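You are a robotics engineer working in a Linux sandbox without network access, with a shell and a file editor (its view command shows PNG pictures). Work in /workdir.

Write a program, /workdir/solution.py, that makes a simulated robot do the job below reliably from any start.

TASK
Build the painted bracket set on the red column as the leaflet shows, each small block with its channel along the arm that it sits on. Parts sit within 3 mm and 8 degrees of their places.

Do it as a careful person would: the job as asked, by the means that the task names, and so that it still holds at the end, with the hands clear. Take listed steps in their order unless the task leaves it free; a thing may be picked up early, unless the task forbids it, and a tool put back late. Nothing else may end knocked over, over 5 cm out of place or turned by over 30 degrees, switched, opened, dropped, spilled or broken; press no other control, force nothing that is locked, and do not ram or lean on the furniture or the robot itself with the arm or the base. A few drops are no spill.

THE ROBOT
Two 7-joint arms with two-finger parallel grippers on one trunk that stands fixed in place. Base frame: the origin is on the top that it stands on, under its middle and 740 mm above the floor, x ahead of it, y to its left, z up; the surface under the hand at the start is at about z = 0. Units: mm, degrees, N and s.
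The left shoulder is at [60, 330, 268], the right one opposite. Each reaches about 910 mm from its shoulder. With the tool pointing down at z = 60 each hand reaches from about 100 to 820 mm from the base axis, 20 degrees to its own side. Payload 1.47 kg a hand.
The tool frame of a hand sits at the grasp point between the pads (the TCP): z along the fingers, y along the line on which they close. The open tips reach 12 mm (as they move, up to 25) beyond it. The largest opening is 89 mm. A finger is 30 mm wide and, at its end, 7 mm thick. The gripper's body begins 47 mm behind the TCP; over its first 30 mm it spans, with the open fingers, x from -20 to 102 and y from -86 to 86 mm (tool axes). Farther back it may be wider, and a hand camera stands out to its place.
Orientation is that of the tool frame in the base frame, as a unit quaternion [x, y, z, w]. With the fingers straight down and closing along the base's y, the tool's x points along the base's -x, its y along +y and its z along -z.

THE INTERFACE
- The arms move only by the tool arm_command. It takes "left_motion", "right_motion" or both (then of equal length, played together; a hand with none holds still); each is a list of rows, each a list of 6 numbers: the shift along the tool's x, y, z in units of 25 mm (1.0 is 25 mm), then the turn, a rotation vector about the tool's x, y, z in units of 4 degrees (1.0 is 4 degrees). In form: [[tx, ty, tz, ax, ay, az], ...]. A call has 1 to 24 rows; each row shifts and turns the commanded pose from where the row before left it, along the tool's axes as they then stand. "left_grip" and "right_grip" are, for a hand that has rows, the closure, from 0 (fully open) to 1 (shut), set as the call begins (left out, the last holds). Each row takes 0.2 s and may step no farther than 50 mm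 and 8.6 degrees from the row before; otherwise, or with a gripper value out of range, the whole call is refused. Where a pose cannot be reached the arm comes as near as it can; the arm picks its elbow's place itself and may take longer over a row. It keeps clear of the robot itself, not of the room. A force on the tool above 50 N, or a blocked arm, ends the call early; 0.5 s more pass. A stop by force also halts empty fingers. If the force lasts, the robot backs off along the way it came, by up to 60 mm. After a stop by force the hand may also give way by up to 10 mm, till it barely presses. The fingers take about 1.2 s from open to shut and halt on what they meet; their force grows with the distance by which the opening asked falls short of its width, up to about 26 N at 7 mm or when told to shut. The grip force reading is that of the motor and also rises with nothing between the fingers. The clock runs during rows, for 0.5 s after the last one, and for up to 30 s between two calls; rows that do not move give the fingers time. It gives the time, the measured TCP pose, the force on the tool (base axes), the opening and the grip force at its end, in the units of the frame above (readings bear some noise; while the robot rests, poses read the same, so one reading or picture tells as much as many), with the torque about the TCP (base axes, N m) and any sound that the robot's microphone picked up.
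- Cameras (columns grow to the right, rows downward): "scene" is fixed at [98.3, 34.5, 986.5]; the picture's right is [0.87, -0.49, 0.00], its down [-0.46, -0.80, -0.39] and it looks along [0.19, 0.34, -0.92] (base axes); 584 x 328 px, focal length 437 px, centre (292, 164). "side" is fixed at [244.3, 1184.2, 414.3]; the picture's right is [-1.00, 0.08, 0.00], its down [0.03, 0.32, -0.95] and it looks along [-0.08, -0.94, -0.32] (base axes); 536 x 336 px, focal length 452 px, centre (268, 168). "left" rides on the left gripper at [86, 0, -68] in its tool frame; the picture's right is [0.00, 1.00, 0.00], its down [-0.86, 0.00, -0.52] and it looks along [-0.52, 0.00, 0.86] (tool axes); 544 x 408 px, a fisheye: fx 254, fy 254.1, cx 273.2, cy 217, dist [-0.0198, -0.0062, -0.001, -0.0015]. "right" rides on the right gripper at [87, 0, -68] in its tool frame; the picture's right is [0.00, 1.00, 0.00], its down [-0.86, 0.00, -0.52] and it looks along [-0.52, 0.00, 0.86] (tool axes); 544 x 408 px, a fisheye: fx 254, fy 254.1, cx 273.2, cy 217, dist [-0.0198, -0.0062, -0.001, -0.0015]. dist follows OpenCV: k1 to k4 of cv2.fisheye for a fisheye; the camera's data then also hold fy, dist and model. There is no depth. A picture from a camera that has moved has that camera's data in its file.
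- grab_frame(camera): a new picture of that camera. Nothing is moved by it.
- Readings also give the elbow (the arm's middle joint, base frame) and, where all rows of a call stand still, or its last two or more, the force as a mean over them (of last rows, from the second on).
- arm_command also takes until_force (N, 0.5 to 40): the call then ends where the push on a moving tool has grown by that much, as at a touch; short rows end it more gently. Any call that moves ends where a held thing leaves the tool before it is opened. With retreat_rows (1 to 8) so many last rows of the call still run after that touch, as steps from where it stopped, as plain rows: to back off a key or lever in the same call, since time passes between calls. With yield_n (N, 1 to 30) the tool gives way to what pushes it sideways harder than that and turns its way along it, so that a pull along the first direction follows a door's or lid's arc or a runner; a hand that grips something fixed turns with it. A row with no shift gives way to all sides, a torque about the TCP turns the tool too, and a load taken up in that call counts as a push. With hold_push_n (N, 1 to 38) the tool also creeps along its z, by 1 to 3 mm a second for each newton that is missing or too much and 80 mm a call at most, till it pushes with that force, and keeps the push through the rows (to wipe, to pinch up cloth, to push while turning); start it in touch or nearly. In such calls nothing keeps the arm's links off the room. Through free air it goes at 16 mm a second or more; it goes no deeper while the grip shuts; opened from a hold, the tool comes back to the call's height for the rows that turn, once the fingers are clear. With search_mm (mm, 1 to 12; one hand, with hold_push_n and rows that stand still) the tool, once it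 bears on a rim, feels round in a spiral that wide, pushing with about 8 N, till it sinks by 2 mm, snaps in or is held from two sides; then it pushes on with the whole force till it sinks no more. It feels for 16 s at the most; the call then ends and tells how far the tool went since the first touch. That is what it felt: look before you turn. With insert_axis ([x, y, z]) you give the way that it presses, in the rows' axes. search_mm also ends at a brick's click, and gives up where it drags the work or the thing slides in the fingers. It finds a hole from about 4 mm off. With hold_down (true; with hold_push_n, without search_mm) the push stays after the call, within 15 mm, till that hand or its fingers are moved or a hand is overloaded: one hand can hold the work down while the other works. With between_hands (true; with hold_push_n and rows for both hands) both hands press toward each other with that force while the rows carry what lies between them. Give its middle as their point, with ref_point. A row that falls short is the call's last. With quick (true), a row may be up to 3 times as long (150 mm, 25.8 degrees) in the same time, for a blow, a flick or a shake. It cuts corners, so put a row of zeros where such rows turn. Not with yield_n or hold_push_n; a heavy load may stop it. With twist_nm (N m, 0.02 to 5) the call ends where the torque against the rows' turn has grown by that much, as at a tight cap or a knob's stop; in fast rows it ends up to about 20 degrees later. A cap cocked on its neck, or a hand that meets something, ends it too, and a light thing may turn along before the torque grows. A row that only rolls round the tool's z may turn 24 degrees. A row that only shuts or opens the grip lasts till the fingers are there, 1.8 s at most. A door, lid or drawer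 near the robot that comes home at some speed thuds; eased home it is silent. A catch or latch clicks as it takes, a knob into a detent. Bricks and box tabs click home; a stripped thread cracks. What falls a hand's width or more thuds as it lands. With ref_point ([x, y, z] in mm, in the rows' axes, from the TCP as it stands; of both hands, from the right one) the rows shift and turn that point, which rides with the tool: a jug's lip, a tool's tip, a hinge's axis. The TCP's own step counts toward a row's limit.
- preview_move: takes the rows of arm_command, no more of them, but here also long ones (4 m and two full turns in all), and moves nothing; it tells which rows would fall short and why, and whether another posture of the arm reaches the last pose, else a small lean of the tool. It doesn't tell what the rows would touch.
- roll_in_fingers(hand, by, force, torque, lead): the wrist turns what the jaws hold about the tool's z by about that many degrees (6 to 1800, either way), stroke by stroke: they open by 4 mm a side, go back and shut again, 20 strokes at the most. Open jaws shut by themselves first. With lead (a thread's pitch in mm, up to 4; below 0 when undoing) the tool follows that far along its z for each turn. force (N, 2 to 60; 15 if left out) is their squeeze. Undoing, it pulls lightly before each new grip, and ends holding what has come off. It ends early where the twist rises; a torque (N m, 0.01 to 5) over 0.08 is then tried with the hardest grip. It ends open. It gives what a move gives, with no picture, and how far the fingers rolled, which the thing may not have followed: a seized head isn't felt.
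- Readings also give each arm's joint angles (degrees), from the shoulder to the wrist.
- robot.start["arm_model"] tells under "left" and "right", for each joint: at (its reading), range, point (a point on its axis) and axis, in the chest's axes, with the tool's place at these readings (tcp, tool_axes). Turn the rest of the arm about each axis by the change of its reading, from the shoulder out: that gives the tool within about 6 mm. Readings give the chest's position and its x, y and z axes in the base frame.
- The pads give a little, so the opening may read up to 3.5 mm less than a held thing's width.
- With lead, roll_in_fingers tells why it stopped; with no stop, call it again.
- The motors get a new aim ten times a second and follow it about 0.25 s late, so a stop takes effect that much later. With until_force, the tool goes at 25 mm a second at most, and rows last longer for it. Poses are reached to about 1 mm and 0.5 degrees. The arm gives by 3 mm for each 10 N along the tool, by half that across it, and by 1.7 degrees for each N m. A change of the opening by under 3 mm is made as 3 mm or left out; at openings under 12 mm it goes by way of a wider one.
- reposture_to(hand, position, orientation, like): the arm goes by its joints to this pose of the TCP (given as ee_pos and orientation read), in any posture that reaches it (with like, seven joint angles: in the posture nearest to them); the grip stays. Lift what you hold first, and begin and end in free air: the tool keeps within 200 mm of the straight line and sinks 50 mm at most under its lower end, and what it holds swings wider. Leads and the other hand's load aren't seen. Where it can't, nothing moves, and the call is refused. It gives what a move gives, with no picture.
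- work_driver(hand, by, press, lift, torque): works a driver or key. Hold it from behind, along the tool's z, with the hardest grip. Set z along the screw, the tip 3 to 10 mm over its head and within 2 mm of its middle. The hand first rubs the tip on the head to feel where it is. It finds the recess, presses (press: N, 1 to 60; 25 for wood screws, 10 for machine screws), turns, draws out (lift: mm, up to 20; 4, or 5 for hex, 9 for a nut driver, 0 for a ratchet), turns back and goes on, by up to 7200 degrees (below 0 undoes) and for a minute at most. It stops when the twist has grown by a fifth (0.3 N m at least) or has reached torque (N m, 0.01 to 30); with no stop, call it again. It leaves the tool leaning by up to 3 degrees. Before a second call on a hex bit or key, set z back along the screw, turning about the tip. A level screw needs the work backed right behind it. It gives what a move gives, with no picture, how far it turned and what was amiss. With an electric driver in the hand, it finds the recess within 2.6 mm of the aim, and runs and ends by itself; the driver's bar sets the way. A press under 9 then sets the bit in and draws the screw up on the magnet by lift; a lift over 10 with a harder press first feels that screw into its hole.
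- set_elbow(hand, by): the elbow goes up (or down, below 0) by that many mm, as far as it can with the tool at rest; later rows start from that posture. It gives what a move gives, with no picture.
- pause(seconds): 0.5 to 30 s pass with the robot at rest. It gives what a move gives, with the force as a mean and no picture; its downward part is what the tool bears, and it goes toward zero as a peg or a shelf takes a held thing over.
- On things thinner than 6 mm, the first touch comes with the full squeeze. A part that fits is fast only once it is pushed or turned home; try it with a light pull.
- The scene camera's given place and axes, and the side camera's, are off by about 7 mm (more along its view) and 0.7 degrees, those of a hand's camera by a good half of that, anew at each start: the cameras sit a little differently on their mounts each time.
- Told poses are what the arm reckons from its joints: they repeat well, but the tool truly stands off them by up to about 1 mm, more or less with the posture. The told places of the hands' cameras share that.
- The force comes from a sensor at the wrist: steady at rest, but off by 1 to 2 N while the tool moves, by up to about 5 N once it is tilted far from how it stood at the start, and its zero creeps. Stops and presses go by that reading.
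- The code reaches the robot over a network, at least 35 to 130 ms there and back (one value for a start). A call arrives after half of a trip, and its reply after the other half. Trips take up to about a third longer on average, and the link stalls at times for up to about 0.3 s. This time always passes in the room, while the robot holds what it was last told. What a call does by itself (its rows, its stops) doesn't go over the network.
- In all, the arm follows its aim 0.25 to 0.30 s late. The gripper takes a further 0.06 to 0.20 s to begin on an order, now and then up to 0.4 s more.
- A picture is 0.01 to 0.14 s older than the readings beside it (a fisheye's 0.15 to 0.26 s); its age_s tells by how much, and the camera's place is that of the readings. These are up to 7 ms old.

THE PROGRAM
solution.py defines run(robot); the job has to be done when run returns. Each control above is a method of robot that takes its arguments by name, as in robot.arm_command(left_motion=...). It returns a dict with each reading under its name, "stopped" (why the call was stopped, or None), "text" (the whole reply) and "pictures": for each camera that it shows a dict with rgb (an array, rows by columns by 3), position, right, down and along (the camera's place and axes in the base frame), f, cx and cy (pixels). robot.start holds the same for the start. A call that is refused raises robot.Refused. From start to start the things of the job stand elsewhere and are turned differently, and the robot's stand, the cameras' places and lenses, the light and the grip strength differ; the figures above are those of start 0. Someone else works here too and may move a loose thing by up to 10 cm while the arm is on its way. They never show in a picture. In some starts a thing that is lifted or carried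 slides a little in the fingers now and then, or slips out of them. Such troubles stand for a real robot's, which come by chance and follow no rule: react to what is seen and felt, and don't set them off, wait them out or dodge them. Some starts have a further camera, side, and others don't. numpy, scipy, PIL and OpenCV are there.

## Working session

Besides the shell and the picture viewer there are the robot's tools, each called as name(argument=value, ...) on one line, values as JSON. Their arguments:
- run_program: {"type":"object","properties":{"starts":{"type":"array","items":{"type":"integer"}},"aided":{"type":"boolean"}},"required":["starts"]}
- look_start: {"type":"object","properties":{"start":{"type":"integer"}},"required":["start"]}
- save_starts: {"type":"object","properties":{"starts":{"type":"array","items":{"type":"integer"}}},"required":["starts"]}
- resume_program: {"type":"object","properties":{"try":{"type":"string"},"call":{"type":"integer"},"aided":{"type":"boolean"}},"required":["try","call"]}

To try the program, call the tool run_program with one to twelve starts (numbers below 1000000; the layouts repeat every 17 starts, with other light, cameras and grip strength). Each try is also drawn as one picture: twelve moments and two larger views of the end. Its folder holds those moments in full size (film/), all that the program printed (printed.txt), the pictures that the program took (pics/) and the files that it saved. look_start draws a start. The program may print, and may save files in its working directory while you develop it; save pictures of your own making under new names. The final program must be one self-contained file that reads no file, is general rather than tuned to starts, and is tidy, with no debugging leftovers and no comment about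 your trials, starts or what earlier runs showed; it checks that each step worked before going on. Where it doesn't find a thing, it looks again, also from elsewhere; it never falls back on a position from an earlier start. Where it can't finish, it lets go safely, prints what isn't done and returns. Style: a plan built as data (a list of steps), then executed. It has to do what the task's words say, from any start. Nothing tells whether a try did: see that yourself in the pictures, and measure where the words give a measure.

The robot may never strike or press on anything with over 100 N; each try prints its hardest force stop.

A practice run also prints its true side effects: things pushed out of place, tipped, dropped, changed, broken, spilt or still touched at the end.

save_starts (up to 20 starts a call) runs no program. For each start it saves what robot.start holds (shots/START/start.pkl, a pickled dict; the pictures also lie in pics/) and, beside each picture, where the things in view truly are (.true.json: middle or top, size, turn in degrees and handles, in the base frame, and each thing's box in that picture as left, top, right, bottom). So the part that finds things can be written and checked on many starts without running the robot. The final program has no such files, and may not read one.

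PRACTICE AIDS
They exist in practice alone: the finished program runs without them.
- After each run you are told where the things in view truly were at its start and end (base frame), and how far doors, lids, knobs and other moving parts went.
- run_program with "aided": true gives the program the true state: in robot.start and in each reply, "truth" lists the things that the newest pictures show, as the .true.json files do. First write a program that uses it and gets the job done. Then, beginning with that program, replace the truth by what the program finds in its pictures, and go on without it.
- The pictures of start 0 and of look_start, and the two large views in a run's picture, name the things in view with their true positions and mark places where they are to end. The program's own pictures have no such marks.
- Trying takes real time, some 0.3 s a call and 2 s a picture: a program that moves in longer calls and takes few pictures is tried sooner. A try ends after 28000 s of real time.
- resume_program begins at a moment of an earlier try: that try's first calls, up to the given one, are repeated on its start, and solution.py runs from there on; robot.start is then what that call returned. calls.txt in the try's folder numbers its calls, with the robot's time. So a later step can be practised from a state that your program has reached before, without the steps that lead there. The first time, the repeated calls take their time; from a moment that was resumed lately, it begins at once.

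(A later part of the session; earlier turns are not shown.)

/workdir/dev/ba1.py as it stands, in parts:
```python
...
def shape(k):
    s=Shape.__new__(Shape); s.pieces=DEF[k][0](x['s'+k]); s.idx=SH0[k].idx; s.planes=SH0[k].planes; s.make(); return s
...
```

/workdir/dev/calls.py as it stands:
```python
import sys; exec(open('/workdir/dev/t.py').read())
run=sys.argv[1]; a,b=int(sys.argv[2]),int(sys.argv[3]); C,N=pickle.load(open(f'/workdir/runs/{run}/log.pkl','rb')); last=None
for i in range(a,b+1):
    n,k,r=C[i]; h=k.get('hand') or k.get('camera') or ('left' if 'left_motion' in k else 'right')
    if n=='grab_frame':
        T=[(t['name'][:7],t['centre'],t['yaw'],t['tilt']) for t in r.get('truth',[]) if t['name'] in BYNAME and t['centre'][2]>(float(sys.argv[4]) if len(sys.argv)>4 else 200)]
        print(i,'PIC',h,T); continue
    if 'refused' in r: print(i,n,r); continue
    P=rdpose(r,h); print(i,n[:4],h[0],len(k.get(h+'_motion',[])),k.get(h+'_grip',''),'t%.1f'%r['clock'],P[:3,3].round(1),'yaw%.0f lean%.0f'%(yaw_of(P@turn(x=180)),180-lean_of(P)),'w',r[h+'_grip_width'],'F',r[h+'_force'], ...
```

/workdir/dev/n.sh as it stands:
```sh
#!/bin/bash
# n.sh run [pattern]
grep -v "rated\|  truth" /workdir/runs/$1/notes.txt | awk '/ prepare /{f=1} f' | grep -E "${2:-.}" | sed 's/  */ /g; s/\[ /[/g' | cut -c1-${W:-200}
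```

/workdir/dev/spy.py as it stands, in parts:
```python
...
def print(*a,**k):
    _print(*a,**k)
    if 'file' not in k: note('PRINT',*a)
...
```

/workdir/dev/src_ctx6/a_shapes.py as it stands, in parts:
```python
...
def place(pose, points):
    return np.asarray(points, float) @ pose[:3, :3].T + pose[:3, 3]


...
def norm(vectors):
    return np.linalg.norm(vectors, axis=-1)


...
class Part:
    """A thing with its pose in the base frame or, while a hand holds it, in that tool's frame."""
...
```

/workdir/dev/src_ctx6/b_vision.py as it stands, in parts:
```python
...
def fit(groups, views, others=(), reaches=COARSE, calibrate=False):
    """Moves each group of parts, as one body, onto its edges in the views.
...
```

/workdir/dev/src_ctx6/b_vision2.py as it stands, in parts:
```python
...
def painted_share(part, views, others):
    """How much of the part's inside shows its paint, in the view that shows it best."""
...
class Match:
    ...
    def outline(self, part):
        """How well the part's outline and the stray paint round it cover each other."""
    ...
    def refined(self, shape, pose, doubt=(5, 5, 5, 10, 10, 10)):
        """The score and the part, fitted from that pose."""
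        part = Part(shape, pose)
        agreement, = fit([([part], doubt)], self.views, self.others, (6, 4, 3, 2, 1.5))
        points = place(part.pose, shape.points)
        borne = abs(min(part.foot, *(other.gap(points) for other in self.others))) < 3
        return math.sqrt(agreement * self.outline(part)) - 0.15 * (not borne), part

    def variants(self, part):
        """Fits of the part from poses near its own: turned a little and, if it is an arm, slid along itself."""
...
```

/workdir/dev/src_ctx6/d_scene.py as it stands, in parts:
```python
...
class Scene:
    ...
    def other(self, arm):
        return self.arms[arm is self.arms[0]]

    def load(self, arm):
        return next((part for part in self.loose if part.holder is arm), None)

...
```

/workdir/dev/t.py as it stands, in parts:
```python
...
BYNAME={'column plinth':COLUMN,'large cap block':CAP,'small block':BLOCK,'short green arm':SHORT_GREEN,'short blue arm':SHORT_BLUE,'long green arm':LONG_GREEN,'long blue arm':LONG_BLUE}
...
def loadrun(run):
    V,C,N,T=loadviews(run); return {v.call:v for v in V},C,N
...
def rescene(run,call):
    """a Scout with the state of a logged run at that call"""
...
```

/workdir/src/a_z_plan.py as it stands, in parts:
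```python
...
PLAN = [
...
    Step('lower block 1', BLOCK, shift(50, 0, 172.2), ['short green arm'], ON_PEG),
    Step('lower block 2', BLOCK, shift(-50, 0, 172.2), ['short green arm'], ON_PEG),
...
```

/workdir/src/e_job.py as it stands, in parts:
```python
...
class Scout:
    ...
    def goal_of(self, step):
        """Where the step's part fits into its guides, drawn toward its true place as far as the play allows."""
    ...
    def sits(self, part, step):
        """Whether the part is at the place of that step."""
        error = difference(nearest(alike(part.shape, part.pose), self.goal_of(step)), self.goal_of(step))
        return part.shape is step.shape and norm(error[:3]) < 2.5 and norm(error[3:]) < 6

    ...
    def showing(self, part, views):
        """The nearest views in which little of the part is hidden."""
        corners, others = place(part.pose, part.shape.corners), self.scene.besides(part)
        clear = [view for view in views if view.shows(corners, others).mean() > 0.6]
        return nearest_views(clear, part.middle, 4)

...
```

View /workdir/v/a.png

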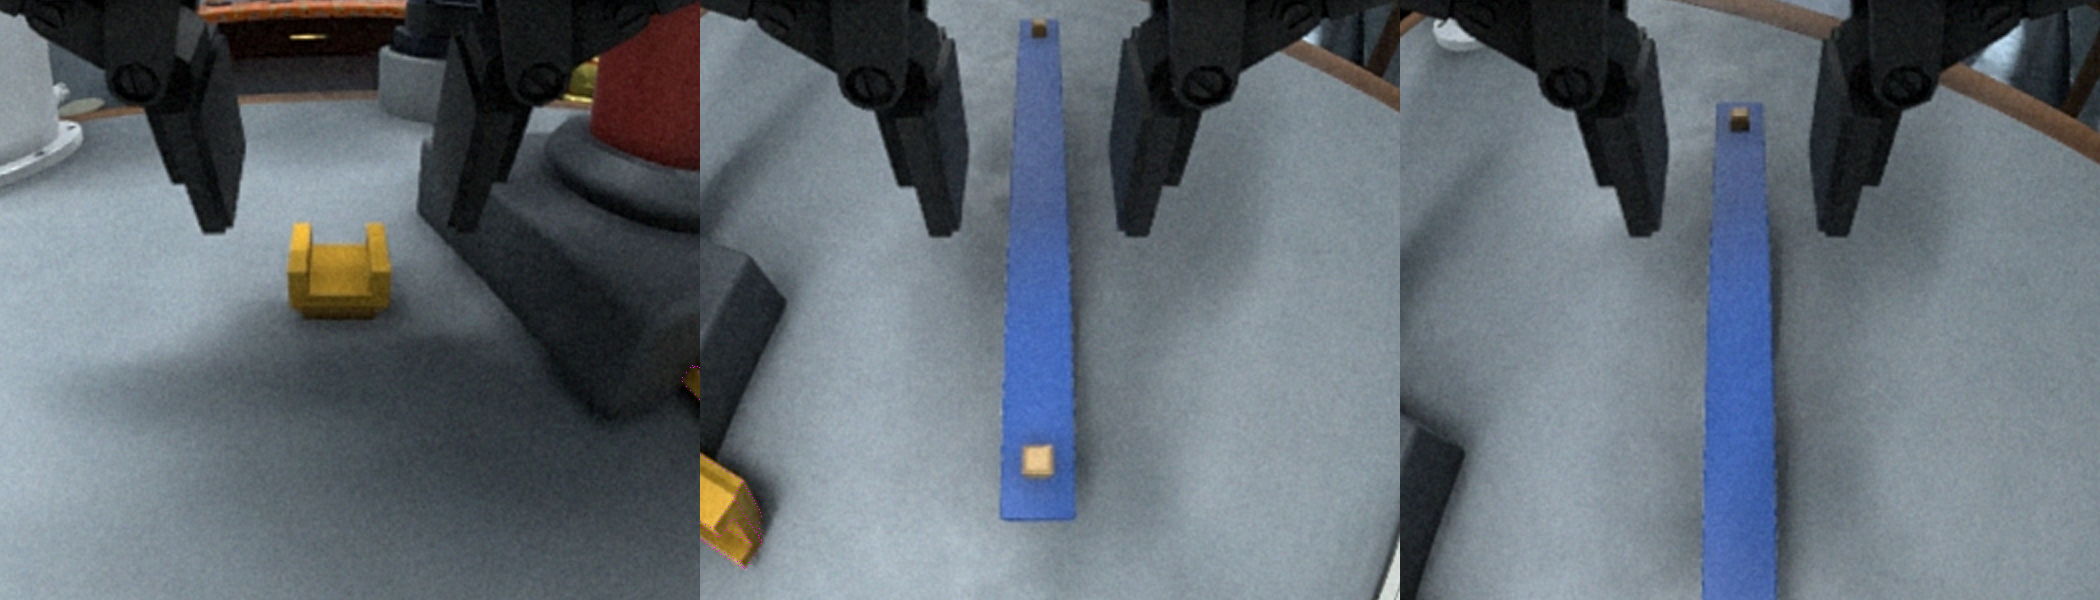

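```bash
cd /workdir && for s in 104 106 109; do echo "--- $s"; W=160 dev/n.sh 026_start$s | grep -E 'PRINT|lump|true near|===== (resc|unc|asi)|UNKNOWN|untwist|handover|####|REFUSED' | grep -v "PRINT drop\|injected\|will drop" | sed 's/the force on the tool changed.*/FORCE/; s/^\[[0-9]* t[0-9]*\] true near/      true/' | head -36; done
```

```text
--- 104
[130 t181] ===== aside small block left 0.00 5.52 [439.64 14.61 0.24] [493.41 -39.72 28.21 0. 0. -124.68]
[222 t318] #### DROP short green arm [-2.19 1.51 61.03]
[279 t390] lump green [488.06 23.7 13.33] 53.00 0.88 [short green arm [484.85 21.11 9.45] 91.27 0.17 False]
      true short green arm [485.00 21.00 9.00] 91.00 90
[279 t390] ===== rescue short green arm right 21.60 [484.85 21.11 9.45] 91.27 90.00 [569.2 41.37 29.39 1.27 -0.06 49.61]
[297 t435] PRINT Setback at the short green arm: the right arm did not arrive: stopped in row 8 (right hand): FORCE
[340 t490] ===== rescue short green arm right 21.70 [484.83 21.13 8.88] 90.91 90.00 [569.33 41.37 28.82 -0.91 0.07 -130.49]
[553 t793] #### DROP lower block 1 [12.91 -37.15 89.09]
[616 t880] lump gold [483.52 256.84 14.17] 45.00 0.96 [small block [483.14 256.83 14.39] 64.06 -0.05 False]
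      true small block [483.00 257.00 15.00] 160.00 63
[616 t880] ===== rescue small block right 8.10 [483.14 256.83 14.39] 64.06 0.00 [719.46 55.35 32.52 0.16 34.06 105.03]
[1102 t1560] #### DROP upper block 3 [8.55 -20.98 32.57]
[1171 t1656] lump gold [145.2 -123.39 12.69] 41.00 0.89 [small block [147.3 -124.06 15.09] 63.75 0.64 False]
      true small block [147.00 -124.00 15.00] -6.00 63
[1171 t1656] ===== rescue small block right 6.70 [147.3 -124.06 15.09] 63.75 0.00 [233.42 67.77 35.58 -0.12 18.75 16.11]
[1235 t1774] PRINT Setback at the upper block 3: the small block is no longer in its place
[1291 t1845] lump gold [235.41 -126.72 11.04] 41.00 0.95 [small block [237.74 -126.15 10.79] 0.01 0.28 True]
      true small block [238.00 -126.00 11.00] 92.00 0
[1409 t2009] PRINT The bracket set is built.
--- 106
[543 t716] #### DROP long blue arm [19.82 -22.57 71.71]
[597 t783] lump blue [395.08 4.59 137.65] 228.00 0.25 [long blue arm [394.46 -20.68 104.08] 115.30 2.97 False]
      true small block [378.00 4.00 183.00] 92.00 0
[621 t832] lump blue [406.39 -70.7 12.44] 57.00 0.84 [long blue arm [403.03 -69.65 9.86] 90.62 0.45 False]
      true long blue arm [402.00 -69.00 9.00] -9.00 90
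[644 t884] lump gold [499.35 171.5 13.66] 53.00 0.95 [small block [499.87 170.86 10.45] 0.01 -0.06 True]
      true small block [500.00 171.00 11.00] -64.00 0
[644 t884] ===== rescue long blue arm left 16.40 [403.03 -69.65 9.86] 90.62 90.00 [483.15 -54.5 28.34 0.63 20.13 -134.3 ]
[885 t1261] #### DROP upper block 2 [42.56 15.82 84.61]
[959 t1361] lump gold [502.91 -192.29 12.28] 37.00 0.93 [small block [504.36 -192.4 10.75] 178.92 -0.14 False]
[959 t1361] ===== rescue small block left 20.00 [504.36 -192.4 10.75] 178.92 120.00 [684.87 -50.15 30.31 -0.9 15.61 -96.2 ]
[1029 t1486] lump gold [406.97 -207.3 10.25] 37.00 0.91 [small block [407.46 -206.66 10.38] 0.00 -0.12 True]
      true small block [407.00 -206.00 11.00] 180.00 0
[1086 t1585] PRINT Setback at the upper block 3: the right arm has no clear way
[1155 t1677] #### DROP upper block 3 [5.57 -15.41 104.39]
[1223 t1766] lump gold [187.03 -402.86 16.7 ] 57.00 0.81 [small block [187.44 -402.62 10.29] 0.00 -0.21 True]
      true small block [187.00 -402.00 11.00] -86.00 0
[1303 t1894] PRINT Setback at the upper block 4: the right arm did not arrive: stopped in row 8 (right hand): FORCE
[1363 t1972] PRINT Setback at the upper block 4: the right arm did not arrive: stopped in row 8 (right hand): FORCE
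[1509 t2166] PRINT The bracket set is built.
--- 109
[117 t159] ===== aside small block left 7.20 None [159.22 374.21 0.27] [117.58 26.58 32.47 -0. 25.04 29.04]
[151 t217] PRINT Setback at the cap block: the cap block is no longer in its place
[207 t286] lump gold [467.6 321.25 20.7 ] 49.00 0.91 [cap block [466.46 319.45 17.29] 0.03 -0.22 True]
      true large cap block [467.00 320.00 18.00] 141.00 0
[291 t422] #### DROP short green arm [23.66 11.19 121.81]
[348 t495] lump green [486.57 580.96 15.79] 69.00 0.91 [short green arm [490.78 580.67 9.1 ] 89.21 -0.98 False]
      true short green arm [491.00 581.00 9.00] -100.00 90
[348 t495] ===== uncover short blue arm left 13.00 [461.2 626.51 16.07]
[372 t542] ===== rescue short green arm left 23.50 [491.68 580.05 9.38] 89.46 90.00 [471.62 26.67 29.52 0.58 -35.28 53.45]
[862 t1180] #### DROP upper block 1 [-8.25 21.07 90.53]
[919 t1253] lump gold [263.3 356.08 226.54] 264.00 0.00 None
      true small block [307.00 453.00 183.00] -108.00 0
[937 t1289] lump gold [474.68 677.99 11.17] 57.00 0.95 [small block [473.93 678.49 10.4 ] 0.00 -0.10 True]
      true small block [474.00 679.00 11.00] -116.00 0
[1002 t1385] #### DROP upper block 2 [-46.32 31.62 46.84]
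[1064 t1466] lump gold [96.28 9.21 13.95] 49.00 0.74 [small block [94.34 8.92 14.33] 177.25 2.87 False]
      true small block [94.00 8.00 11.00] 28.00 180
[1064 t1466] ===== rescue small block left 20.80 [94.34 8.92 14.33] 177.25 120.00 [321.76 -82.96 29. -2.47 16.28 111.01]
[1082 t1511] PRINT Setback at the upper block 2: the left arm did not arrive: stopped in row 7 (left hand): FORCE
[1131 t1574] ===== rescue small block left 21.30 [93.55 8.15 11.06] 179.75 105.00 [319.41 -82. 28.25 -0.21 29.86 110.31]
[1149 t1600] REFUSED reposture_to it found no way there; nothing moved
[1149 t1600] PRINT Setback at the upper block 2: the left arm refused: it found no way there; nothing moved
[1225 t1706] lump gold [274.36 144.25 56.64] 102.00 0.04 [small block [272.77 144.43 61.27] 114.39 42.77 False]
      true small block [287.00 157.00 11.00] -40.00 0
[1249 t1753] lump gold [158.9 59.94 12.7 ] 41.00 0.76 [small block [158.54 60.79 10.77] 0.01 0.27 True]
      true small block [159.00 60.00 11.00] 46.00 0
[1417 t1988] PRINT The bracket set is built.
```

```bash
cd /workdir && python3 dev/calls.py 026_start104 293 299 | cut -c1-150; W=160 dev/n.sh 026_start104 | awk '/^\[29[0-9] /' | head; python3 dev/calls.py 026_start109 1080 1083 | cut -c1-150; python3 dev/calls.py 026_start109 1144 1150 | cut -c1-150; python3 - <<'EOF'
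import pickle,numpy as np
C,N=pickle.load(open('/workdir/runs/026_start109/log.pkl','rb'))
print(np.round(C[1148][2]['left_joint angles']), C[1149][1])
C,N=pickle.load(open('/workdir/runs/026_start104/log.pkl','rb'))
print(C[297][2]['text'][:900])
EOF
W=160 dev/n.sh 026_start106 | awk '/^\[10[78][0-9] /' | head -8
```

```text
293 arm_ r 3  t430.0 [487.   47.   69.2] yaw91 lean1 w 45.7 F [0.1, -0.1, 0.4] 
294 arm_ r 1  t430.8 [486.6  46.2  69.1] yaw91 lean1 w 45.7 F [-0.3, -0.5, -0.1] 
295 PIC right []
296 arm_ r 2  t432.4 [488.4  45.8  58.7] yaw91 lean0 w 45.7 F [0.0, -0.3, -0.1] 
297 arm_ r 8  t434.6 [488.5  47.3  36.4] yaw91 lean1 w 45.7 F [-0.2, -0.6, -0.1] stopped in row 8 (right hand): the force on the tool changed
298 arm_ r 1 0.4831460674157303 t435.4 [488.7  47.7  36.9] yaw91 lean1 w 45.7 F [-0.1, -0.5, 0.0] 
299 arm_ r 3  t436.7 [487.9  47.2  66.4] yaw91 lean1 w 45.7 F [-0.4, -0.5, -0.1] 
[295 t431] confirm short green arm 0.79 [1.04 -0.57 -0.52 -0.14 1.18 -0.12]
[295 t431] confirm small block 0.88 [0.51 -0.61 0.18 -0.01 0.01 -0.12]
[295 t431] confirm small block 0.94 [0.92 -0.5 0.59 0. 0.01 0.09]
[295 t431] confirm small block 0.90 [0.51 -1.06 -0. -0.01 0. -0.08]
[297 t435] PRINT Setback at the short green arm: the right arm did not arrive: stopped in row 8 (right hand): the force on the tool changed by as much as was as
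1080 PIC left [('small b', [349.0, 587.0, 221.0], -108.0, 0)]
1081 arm_ l 2  t1508.7 [105.4  14.8  53.7] yaw28 lean16 w 49.6 F [-0.6, 0.5, 0.3] 
1082 arm_ l 7  t1510.8 [97.9 11.1 26.5] yaw28 lean16 w 49.6 F [-0.2, 0.5, 1.0] stopped in row 7 (left hand): the force on the tool changed 
1083 arm_ l 1 0.4382022471910112 t1511.7 [98.  11.1 26.6] yaw28 lean16 w 49.6 F [-0.6, 0.4, 0.6] 
1144 arm_ l 1 1.0 t1593.7 [104.5  13.7  29.4] yaw28 lean30 w 29.9 F [-0.7, 1.2, 6.4] 
1145 arm_ l 2  t1594.8 [103.4  13.9  35.5] yaw28 lean30 w 29.9 F [-0.5, 0.3, 0.2] 
1146 arm_ l 3  t1596.0 [119.5  22.8  67. ] yaw28 lean30 w 29.9 F [-0.8, 0.0, 0.3] 
1147 arm_ l 2  t1597.9 [120.2  22.5 125. ] yaw28 lean30 w 29.9 F [-0.2, 0.3, 0.3] 
1148 repo l 0  t1599.7 [143.1  42.1 124.9] yaw-54 lean7 w 29.9 F [-0.3, 0.2, 0.1] 
1149 reposture_to {'refused': 'it found no way there; nothing moved'}
1150 arm_ l 1 1.0 t1600.6 [143.2  41.9 125. ] yaw-53 lean7 w 29.9 F [-0.4, 0.6, -0.1] 
[ 75. -30.   0. 165.  -4.  38.  25.] {'hand': 'left', 'position': [163.15469242089398, 63.74068678477494, 125.0], 'orientation': [-0.3532954694182137, 0.8529307137944201, -0.1470677418582688, -0.3550529369818181], 'like': [38.848992324881635, -22.551477039600606, 0.0, 164.4983264077231, 54.99310940745993, 59.510509510638826, -134.66788577390238]}
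clock: 434.6
left_ee_pos: [89.7, 658.2, 349.4]
left_orientation: [0.739, 0.674, -0.001, 0.001]
left_force: [-0.2, -0.1, 0.5]
left_moment: [0.03, -0.03, 0.02]
left_grip_width: 38.2
left_grip_force: 0.1
left_joint angles: [-82.2, -28.5, -2.0, 123.7, -0.9, 85.0, 1.0]
left_elbow: [45.1, 236.9, 549.9]
right_ee_pos: [488.5, 47.3, 36.4]
right_orientation: [0.7, 0.714, 0.004, 0.002]
right_force: [-0.2, -0.6, -0.1]
right_moment: [0.07, -0.04, 0.0]
right_grip_width: 45.7
right_grip_force: 0.1
right_joint angles: [40.5, 33.4, 1.0, 104.3, -1.0, 41.8, -49.0]
right_elbow: [215.1, -196.0, 484.0]
right joints allow a turn about the tool's z of: [260.0, -160.0]
chest position: [0.1, -0.1, 268.0]
chest axes: [[1.0, 0.0, 0.0], [0.0, 1.0, 0.0], [0.0, 0.0, 1.0]]
stopped in row 8 (right hand): the force on the tool changed by as much as was asked; the commanded pose now lies on the row's line, as far along as
[1070 t1564] down [0 0] [0.06 -0.41 -0.8 -0.17 -0. 0.03] [0.80 -0.70 1.70] True
[1080 t1573] after upper block 2 0.72 0.72 1.00 [0.2 -0.78 0.51 0.49 -0.42 0.47] to column [-1.41 0.03 1.5 -0.13 -0.34 0.47]
[1080 t1573] ===== upper block 3 right 10.00 True [499.93 169.2 0.5 ] [665.27 48.62 28.47 0.02 0. 67.08]
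[1086 t1585] PRINT Setback at the upper block 3: the right arm has no clear way
```

```bash
cd /workdir && python3 - <<'EOF'
p='src/b_vision2.py'; s=open(p).read()
s=s.replace('''        points = place(part.pose, shape.points)
        borne = abs(min(part.foot, *(other.gap(points) for other in self.others))) < 3
        return math.sqrt(agreement * self.outline(part)) - 0.15 * (not borne), part
''','''        points = place(part.pose, shape.points)
        gap = min(part.foot, *(other.gap(points) for other in self.others))
        afloat, sunk = gap > 3, max(0, -gap - 2)
        return math.sqrt(agreement * self.outline(part)) - 0.15 * afloat - 0.1 * sunk, part
''')
open(p,'w').write(s)
EOF
cat > /tmp/o1.py <<'EOF'
exec(open('/workdir/dev/t.py').read())
import sys
def measure(B,step,views):
    S=B.scene; goal=B.goal_of(step); part=Part(step.shape,goal); others=S.parts
    sh=B.showing(part,views)
    if not sh: return None
    a,=fit([([part],(1,1,1,1,1,1))],sh,others,(3,2,1.5,1.5))
    return a,painted_share(part,sh,others),B.sits(part,step)
for run in sys.argv[1:]:
    V,C,N=loadrun(run)
    calls=[n[0]-1 for i,n in enumerate(N) if n[1]=='column' and any(m[1]=='PRINT' for m in N[max(0,i-3):i])]
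    for call in calls[:6]:
        B,S,V,C,N=rescene(run,call); views=[V[c] for c in sorted(V) if c<=call][-6:]
        T=[t for r in C[call-12:call+1] for t in r[2].get('truth') or []]
        out=[]
        for step in PLAN:
            if step.name not in S.built and set(step.guides)<=set(S.built):
                m=measure(B,step,views); mid=place(B.goal_of(step),step.shape.middle)
                there=any(BYNAME.get(t['name']) is step.shape and norm(t['centre']-mid)<4 for t in T)
                out.append(f"{step.name[:7]}{step.name[-2:]} {'THERE' if there else ''} "+('-' if m is None else f'{m[0]:.2f}/{m[1]:.2f}'))
        print(run,call,' | '.join(out),flush=True)
EOF
OMP_NUM_THREADS=1 python3 /tmp/o1.py 026_start102 026_start103 026_start104 026_start105 024_start75 > /tmp/o1a.txt 2>&1 & OMP_NUM_THREADS=1 python3 /tmp/o1.py 026_start106 026_start107 026_start109 024_start79 024_start71 > /tmp/o1b.txt 2>&1; wait; cat /tmp/o1a.txt /tmp/o1b.txt | cut -c1-170
```

```text
026_start102 358 lower b 1  0.22/0.00 | lower b 2  0.15/0.19 | lower b 3  0.16/0.06 | lower b 4  0.10/0.00
026_start102 767 upper b 2  0.17/0.13 | upper b 3  0.11/0.03 | upper b 4  0.15/0.07
026_start102 998 upper b 4  0.10/0.24
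026_start103 449 lower b 3  0.38/0.00 | lower b 4  0.24/0.00 | long grrm  0.19/0.38
026_start103 629 lower b 4  0.28/0.23 | long grrm  0.21/0.34
026_start103 796 long grrm  0.27/1.00
026_start106 579 long blrm  0.16/0.38 | upper b 1  0.11/0.01 | upper b 2  0.11/0.00
026_start106 936 upper b 2  0.10/0.06 | upper b 3  0.14/0.15 | upper b 4  0.24/0.25
026_start106 1129 upper b 3  0.11/0.14 | upper b 4  0.17/0.23
026_start106 1200 upper b 3  0.07/0.00 | upper b 4  0.17/0.02
026_start106 1346 upper b 4  0.13/0.00
026_start106 1406 upper b 4  0.12/0.00
026_start107 495 lower b 4  0.16/0.17 | long grrm  0.11/0.34
026_start107 627 long grrm THERE 0.34/1.00
026_start107 1259 lower b 2 THERE 0.95/1.00
026_start107 1341 lower b 2 THERE 0.95/1.00
026_start107 1423 lower b 2 THERE 0.96/1.00
026_start107 1505 lower b 2 THERE 0.92/1.00
026_start109 189 cap block  0.10/0.13
026_start109 330 short grm  0.10/0.00
026_start109 901 upper b 1  0.11/0.01 | upper b 2  0.23/0.53 | upper b 3  0.11/0.05 | upper b 4  0.18/0.13
026_start109 1041 upper b 2  0.11/0.14 | upper b 3  0.06/0.01 | upper b 4  0.10/0.21
026_start109 1131 upper b 2  0.13/0.11 | upper b 3  0.06/0.03 | upper b 4  0.12/0.07
026_start109 1207 upper b 2  0.20/0.09 | upper b 3  0.08/0.01 | upper b 4  0.10/0.00
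024_start79 261 short brm  0.14/0.00 | lower b 1  0.25/0.17 | lower b 2  0.19/0.02
024_start79 448 lower b 1  0.20/0.00 | lower b 2  0.25/0.00 | lower b 3  0.16/0.00 | lower b 4  0.19/0.15
024_start79 766 long grrm  0.12/0.41
024_start71 239 short grm  0.20/0.00
024_start71 886 long blrm  0.26/0.35 | upper b 1  0.08/0.00 | upper b 2  0.14/0.05
```

```bash
cd /workdir && wc -l src/*.py && cat src/a_shapes.py src/a_z_plan.py
```

```text
  272 src/a_shapes.py
   31 src/a_z_plan.py
  200 src/b_vision.py
  315 src/b_vision2.py
  212 src/c_arm.py
  297 src/d_scene.py
  560 src/e_job.py
 1887 total
"""Builds the painted bracket set on the red column, part by part as the leaflet shows.

Parts are found by colour, located by fitting their edges in the hand cameras' pictures, and
set in place by feel. Lengths are in mm, angles in degrees, forces in N; poses are 4x4 matrices.
"""
import itertools
import math
from collections import Counter, namedtuple
from contextlib import contextmanager, suppress
from functools import cached_property, lru_cache

import cv2
import numpy as np
from scipy import ndimage
from scipy.spatial import ConvexHull
from scipy.spatial.distance import cdist
from scipy.spatial.transform import Rotation


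# ---------------------------------------------------------------- poses

def shift(x=0.0, y=0.0, z=0.0):
    pose = np.eye(4)
    pose[:3, 3] = x, y, z
    return pose


def turn(x=0.0, y=0.0, z=0.0):
    """The pose of a turn by the rotation vector (x, y, z)."""
    pose = np.eye(4)
    pose[:3, :3] = cv2.Rodrigues(np.radians([float(x), float(y), float(z)]))[0]
    return pose


def inverse(pose):
    out = np.eye(4)
    out[:3, :3] = pose[:3, :3].T
    out[:3, 3] = -pose[:3, 3] @ pose[:3, :3]
    return out


def place(pose, points):
    return np.asarray(points, float) @ pose[:3, :3].T + pose[:3, 3]


def rotation_of(pose):
    return Rotation.from_matrix(pose[:3, :3]).as_rotvec(degrees=True)


def yaw_of(pose):
    return math.degrees(math.atan2(pose[1, 0] - pose[0, 1], pose[0, 0] + pose[1, 1]))


def lean_of(pose):
    return math.degrees(math.acos(np.clip(pose[2, 2], -1, 1)))


def wrap(angle, period=360.0):
    return (angle + period / 2) % period - period / 2


def norm(vectors):
    return np.linalg.norm(vectors, axis=-1)


def nudged(pose, step):
    """The pose shifted by step[:3] and turned about its origin by step[3:], in its parent's axes."""
    out = turn(*step[3:]) @ pose
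    out[:3, 3] = pose[:3, 3] + step[:3]
    return out


def difference(pose, origin):
    """The step that nudges origin onto pose."""
    return np.r_[pose[:3, 3] - origin[:3, 3], rotation_of(pose @ inverse(origin))]


def raised(pose, height):
    return shift(z=height) @ pose


def backed(pose, distance):
    return pose @ shift(z=-distance)


FINGERS_DOWN = np.diag([-1.0, 1.0, -1.0, 1.0])


# ---------------------------------------------------------------- shapes

def box(xs, ys, zs):
    return np.array(list(itertools.product(xs, ys, zs)), float)


def taper(low, high, z0, z1, x=0.0, sides=4):
    """A regular frustum with the half widths low at z0 and high at z1."""
    angles = (np.arange(sides) + 0.5) * 2 * np.pi / sides
    ring = np.c_[np.cos(angles), np.sin(angles)] / np.cos(np.pi / sides)
    return np.r_[np.c_[ring * low + (x, 0), [z0] * sides], np.c_[ring * high + (x, 0), [z1] * sides]]


class Solid:
    """A union of convex pieces, each given by its corners."""

    def __init__(self, pieces):
        self.pieces = pieces
        self.faces = []
        for corners in pieces:
            planes = ConvexHull(corners).equations
            self.faces.append(planes[np.unique(planes.round(4), axis=0, return_index=True)[1]])
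        self.corners = np.vstack(pieces)
        self.low, self.high = self.corners.min(0), self.corners.max(0)
        self.middle = (self.low + self.high) / 2
        self.radius = norm(self.corners - self.middle).max()

    def distance(self, points):
        """A lower bound of each point's distance from the solid; below 0 inside."""
        return np.min([(points @ f[:, :3].T + f[:, 3]).max(-1) for f in self.faces], axis=0)

    def hides(self, eye, points):
        rays = eye - points
        length = norm(rays)
        rays = rays / length[:, None]
        hidden = np.zeros(len(points), bool)
        near = np.flatnonzero(norm(np.cross(self.middle - points, rays)) < self.radius)
        for faces in self.faces if len(near) else ():
            slope = rays[near] @ faces[:, :3].T + 1e-12
            reach = -(points[near] @ faces[:, :3].T + faces[:, 3] + 0.02) / slope
            enter = np.where(slope < 0, reach, 0).max(1).clip(0)
            leave = np.minimum(np.where(slope > 0, reach, np.inf).min(1), length[near])
            hidden[near] |= leave > enter + 0.05
        return hidden


class Shape(Solid):
    """A solid with sample points along its true edges; turned by `period` it looks the same."""

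    def __init__(self, name, colour, period, pieces, smooth=()):
        super().__init__([*pieces, *smooth])
        self.name, self.colour, self.period = name, colour, period
        points, tangents = [], []
        for corners, faces in zip(pieces, self.faces):
            on = np.abs(corners @ faces[:, :3].T + faces[:, 3]) < 1e-3
            for i, j in itertools.combinations(range(len(corners)), 2):
                if (on[i] & on[j]).sum() >= 2:
                    edge = corners[j] - corners[i]
                    count = max(1, round(norm(edge) / 2))
                    points += [corners[i] + edge * (k + 0.5) / count for k in range(count)]
                    tangents += [edge / norm(edge)] * count
        points, tangents = np.array(points), np.array(tangents)
        first = np.cross(tangents, (0.31, 0.53, 0.79))
        first /= norm(first)[:, None]
        angles = (np.arange(48)[:, None] + 0.37) * np.pi / 24
        ring = first[:, None] * np.cos(angles) + np.cross(tangents, first)[:, None] * np.sin(angles)
        filled = (self.distance(points[:, None] + 0.05 * ring) < 0).mean(1)
        sharp = (np.abs(filled - 0.5) > 0.09) & (filled < 0.9)
        self.points, self.tangents = points[sharp], tangents[sharp]


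def block_shape(name, period, half, height, ears, boss=()):
    """A gold block: a flared foot, a slab and, beside the channels, ears over the given spans."""
    fifth = height / 5
    return Shape(name, 'gold', period, [
        taper(0.73 * half, 0.81 * half, 0, fifth), taper(0.81 * half, half, fifth, 2 * fifth),
        taper(half, half, 2 * fifth, 3 * fifth), *boss, *(box(xs, ys, (3 * fifth, height)) for xs, ys in ears)])


def arm_shape(name, colour, peg, foot):
    """Green arms have their notch on top, blue ones below; long ones stand on a foot."""
    end, top = peg + 14, foot + 26
    notch = [(9.4, top)] if colour == 'blue' else [(10.9, top), (9.4, top - 1.5)]
    outline = [(9.4, foot), (end - 27, foot), (end - 15, foot + 2), (end - 7, foot + 6),
               (end - 2, foot + 11.5), (end, foot + 17), (end, top), *notch]
    stand = [(9.4, 0), (32, 0), (35, 5), (35, foot), (9.4, foot)]
    web = (foot + 13, top) if colour == 'blue' else (0 if foot else 5, foot + 13)
    pieces = [box((-9.4, 9.4), (-9, 9), web)]
    for side in (-1, 1):
        for profile in [outline, stand] if foot else [outline]:
            pieces.append(np.array([(side * x, y, z) for x, z in profile for y in (-9, 9)], float))
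        pieces.append(taper(3.5, 3.5, top, top + 6.5, side * peg))
    return Shape(name, colour, 180, pieces)


TENON = Shape('tenon', 'gold', 90, [np.r_[taper(7, 7, 125.2, 135.2), taper(5.8, 5.8, 135.2, 137.3)[4:]]])
COLUMN = Shape('column', 'red', 90, [taper(64.8, 64.8, 2, 35.2), TENON.corners, taper(24, 22, 116, 125.2, sides=32)],
               smooth=[taper(24, 24, 35.2, 116, sides=32), taper(36, 36, 35.2, 45, sides=16)])
CAP = block_shape('cap block', 90, 27.9, 35, itertools.product([(9.4, 27.9), (-9.4, -27.9)], repeat=2),
                  [taper(8, 8, 21, 25.7)])
BLOCK = block_shape('small block', 180, 14.95, 21, [((-14.95, 14.95), (9.4 * s, 14.95 * s)) for s in (-1, 1)])
SHORT_GREEN = arm_shape('short green arm', 'green', 50, 0)
SHORT_BLUE = arm_shape('short blue arm', 'blue', 50, 0)
LONG_GREEN = arm_shape('long green arm', 'green', 90, 12.5)
LONG_BLUE = arm_shape('long blue arm', 'blue', 90, 12.5)


def finger_reach(opening):
    """How far the tips reach beyond the TCP: the fingers swing on 55 mm links."""
    return math.sqrt(55 ** 2 - (opening / 2 - 9) ** 2) - 30


def gripper_pieces(opening):
    """Fingers, knuckles, body and camera, in the tool's frame."""
    tip, half = finger_reach(opening), opening / 2
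    pieces = []
    for side in (-1, 1):
        pieces.append(np.r_[box((-15.5, 15.5), (side * half, side * (half + 7.5)), (tip,)),
                            box((-15.5, 15.5), (side * half, side * (half + 15)), (tip - 42,))])
    for side in (-1, 1):
        pieces.append(np.r_[box((-19, 19), (side * half, side * (half + 25)), (tip - 36,)),
                            box((-19, 19), (side * half, side * (half + 42)), (tip - 62, tip - 85))])
    return pieces + [box((-38, 38), (-56, 56), (-150, -60))]


def beads(radius, count, *corners):
    """Balls (x, y, z, radius) along a line through the corners, count to each stretch."""
    corners = np.array(corners, float)
    share = np.arange(count)[:, None] / count
    middles = np.vstack([a + share * (b - a) for a, b in zip(corners, corners[1:])] + [corners[-1]])
    return np.c_[middles, np.full(len(middles), radius)]


@lru_cache
def gripper_balls(opening):
    """Balls that fill the fingers, and balls that fill the rest of the gripper, in the tool's frame."""
    tip, half = finger_reach(opening), opening / 2
    fingers, body = [], [beads(40, 2, (0, -16, -100), (0, 16, -100)), beads(40, 1, (0, 0, -130), (0, 0, -150)),
                         beads(20, 1, (86, 0, -70), (86, 0, -78)), beads(12, 3, (75, 0, -98), (40, 0, -135)),
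                         beads(20, 1, (-34, 0, -100), (-34, 0, -125))]
    for side in (-1, 1):
        for x in (-11, -4, 4, 11):
            fingers.append(beads(4, 3, (x, side * (half + 3.5), tip - 4), (x, side * (half + 7), tip - 24)))
        for x in (-6, 6):
            fingers.append(beads(10, 1, (x, side * (half + 9), tip - 34), (x, side * (half + 16), tip - 46)))
        body.append(beads(20, 2, (0, side * (half + 20), tip - 68), (0, side * 32, -85)))
    return np.vstack(fingers), np.vstack(body)


def carried(pose, balls):
    return np.c_[place(pose, balls[:, :3]), balls[:, 3]]


def gap_between(first, second):
    return (cdist(first[:, :3], second[:, :3]) - first[:, 3:] - second[:, 3]).min()


POST = np.r_[beads(45, 2, (0, 0, 10), (0, 0, 70)), beads(30, 1, (35, 0, 105), (0, 0, 105)),
             beads(32, 20, (0, 0, 110), (-300, 0, 710))]
NEAR_EDGE, FAR_EDGE = -50, 725  # the depth of the table; a wall may stand behind it


class Part:
    """A thing with its pose in the base frame or, while a hand holds it, in that tool's frame."""

    def __init__(self, shape, pose, holder=None):
        self.shape, self.pose, self.holder = shape, pose, holder

    @property
    def middle(self):
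        return place(self.pose, self.shape.middle)

    @property
    def foot(self):
        return place(self.pose, self.shape.corners)[:, 2].min()

    @property
    def standing(self):
        """Whether it stands upright on the table."""
        return self.holder is None and lean_of(self.pose) < 4 and abs(self.pose[2, 3]) < 3

    def gap(self, points, radii=0.0):
        """How near the points, or balls round them, come to the part."""
        return (self.shape.distance(place(inverse(self.pose), points)) - radii).min()


# ---------------------------------------------------------------- the plan

# A fitting: from how high over its seat a part may meet its guides, the lowest height at which it can be caught
# on them, the height under which it counts as seated, and how hard it may be pushed without tipping what is built.
Fitting = namedtuple('Fitting', 'rim ledge slack push')
ON_PEG = Fitting(7, 5.2, 1.7, 1.6)

# A step: which part, its place in the column's frame, and the parts that guide it there.
Step = namedtuple('Step', 'name shape place guides fitting')
ACROSS = turn(z=90)
PLAN = [
    Step('cap block', CAP, shift(z=125.2), ['column'], Fitting(12, 9, 4, 5)),
    Step('short green arm', SHORT_GREEN, shift(z=146.2), ['cap block'], Fitting(14, 5.2, 2.6, 3)),
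    Step('short blue arm', SHORT_BLUE, ACROSS @ shift(z=146.2), ['cap block', 'short green arm'], Fitting(26, 10, 5, 3)),
    Step('lower block 1', BLOCK, shift(50, 0, 172.2), ['short green arm'], ON_PEG),
    Step('lower block 2', BLOCK, shift(-50, 0, 172.2), ['short green arm'], ON_PEG),
    Step('lower block 3', BLOCK, ACROSS @ shift(50, 0, 172.2), ['short blue arm'], ON_PEG),
    Step('lower block 4', BLOCK, ACROSS @ shift(-50, 0, 172.2), ['short blue arm'], ON_PEG),
    Step('long green arm', LONG_GREEN, shift(z=172.2), ['lower block 1', 'lower block 2'], Fitting(9, 8, 4, 3)),
    Step('long blue arm', LONG_BLUE, ACROSS @ shift(z=172.2), ['lower block 3', 'lower block 4', 'long green arm'],
         Fitting(38, 8, 4, 3)),
    Step('upper block 1', BLOCK, shift(90, 0, 210.7), ['long green arm'], ON_PEG),
    Step('upper block 2', BLOCK, shift(-90, 0, 210.7), ['long green arm'], ON_PEG),
    Step('upper block 3', BLOCK, ACROSS @ shift(90, 0, 210.7), ['long blue arm'], ON_PEG),
    Step('upper block 4', BLOCK, ACROSS @ shift(-90, 0, 210.7), ['long blue arm'], ON_PEG),
]
PLACES = {'column': np.eye(4), **{step.name: step.place for step in PLAN}}
KIT = (CAP, LONG_GREEN, LONG_BLUE, SHORT_GREEN, SHORT_BLUE, BLOCK)
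TRIES = 12
```

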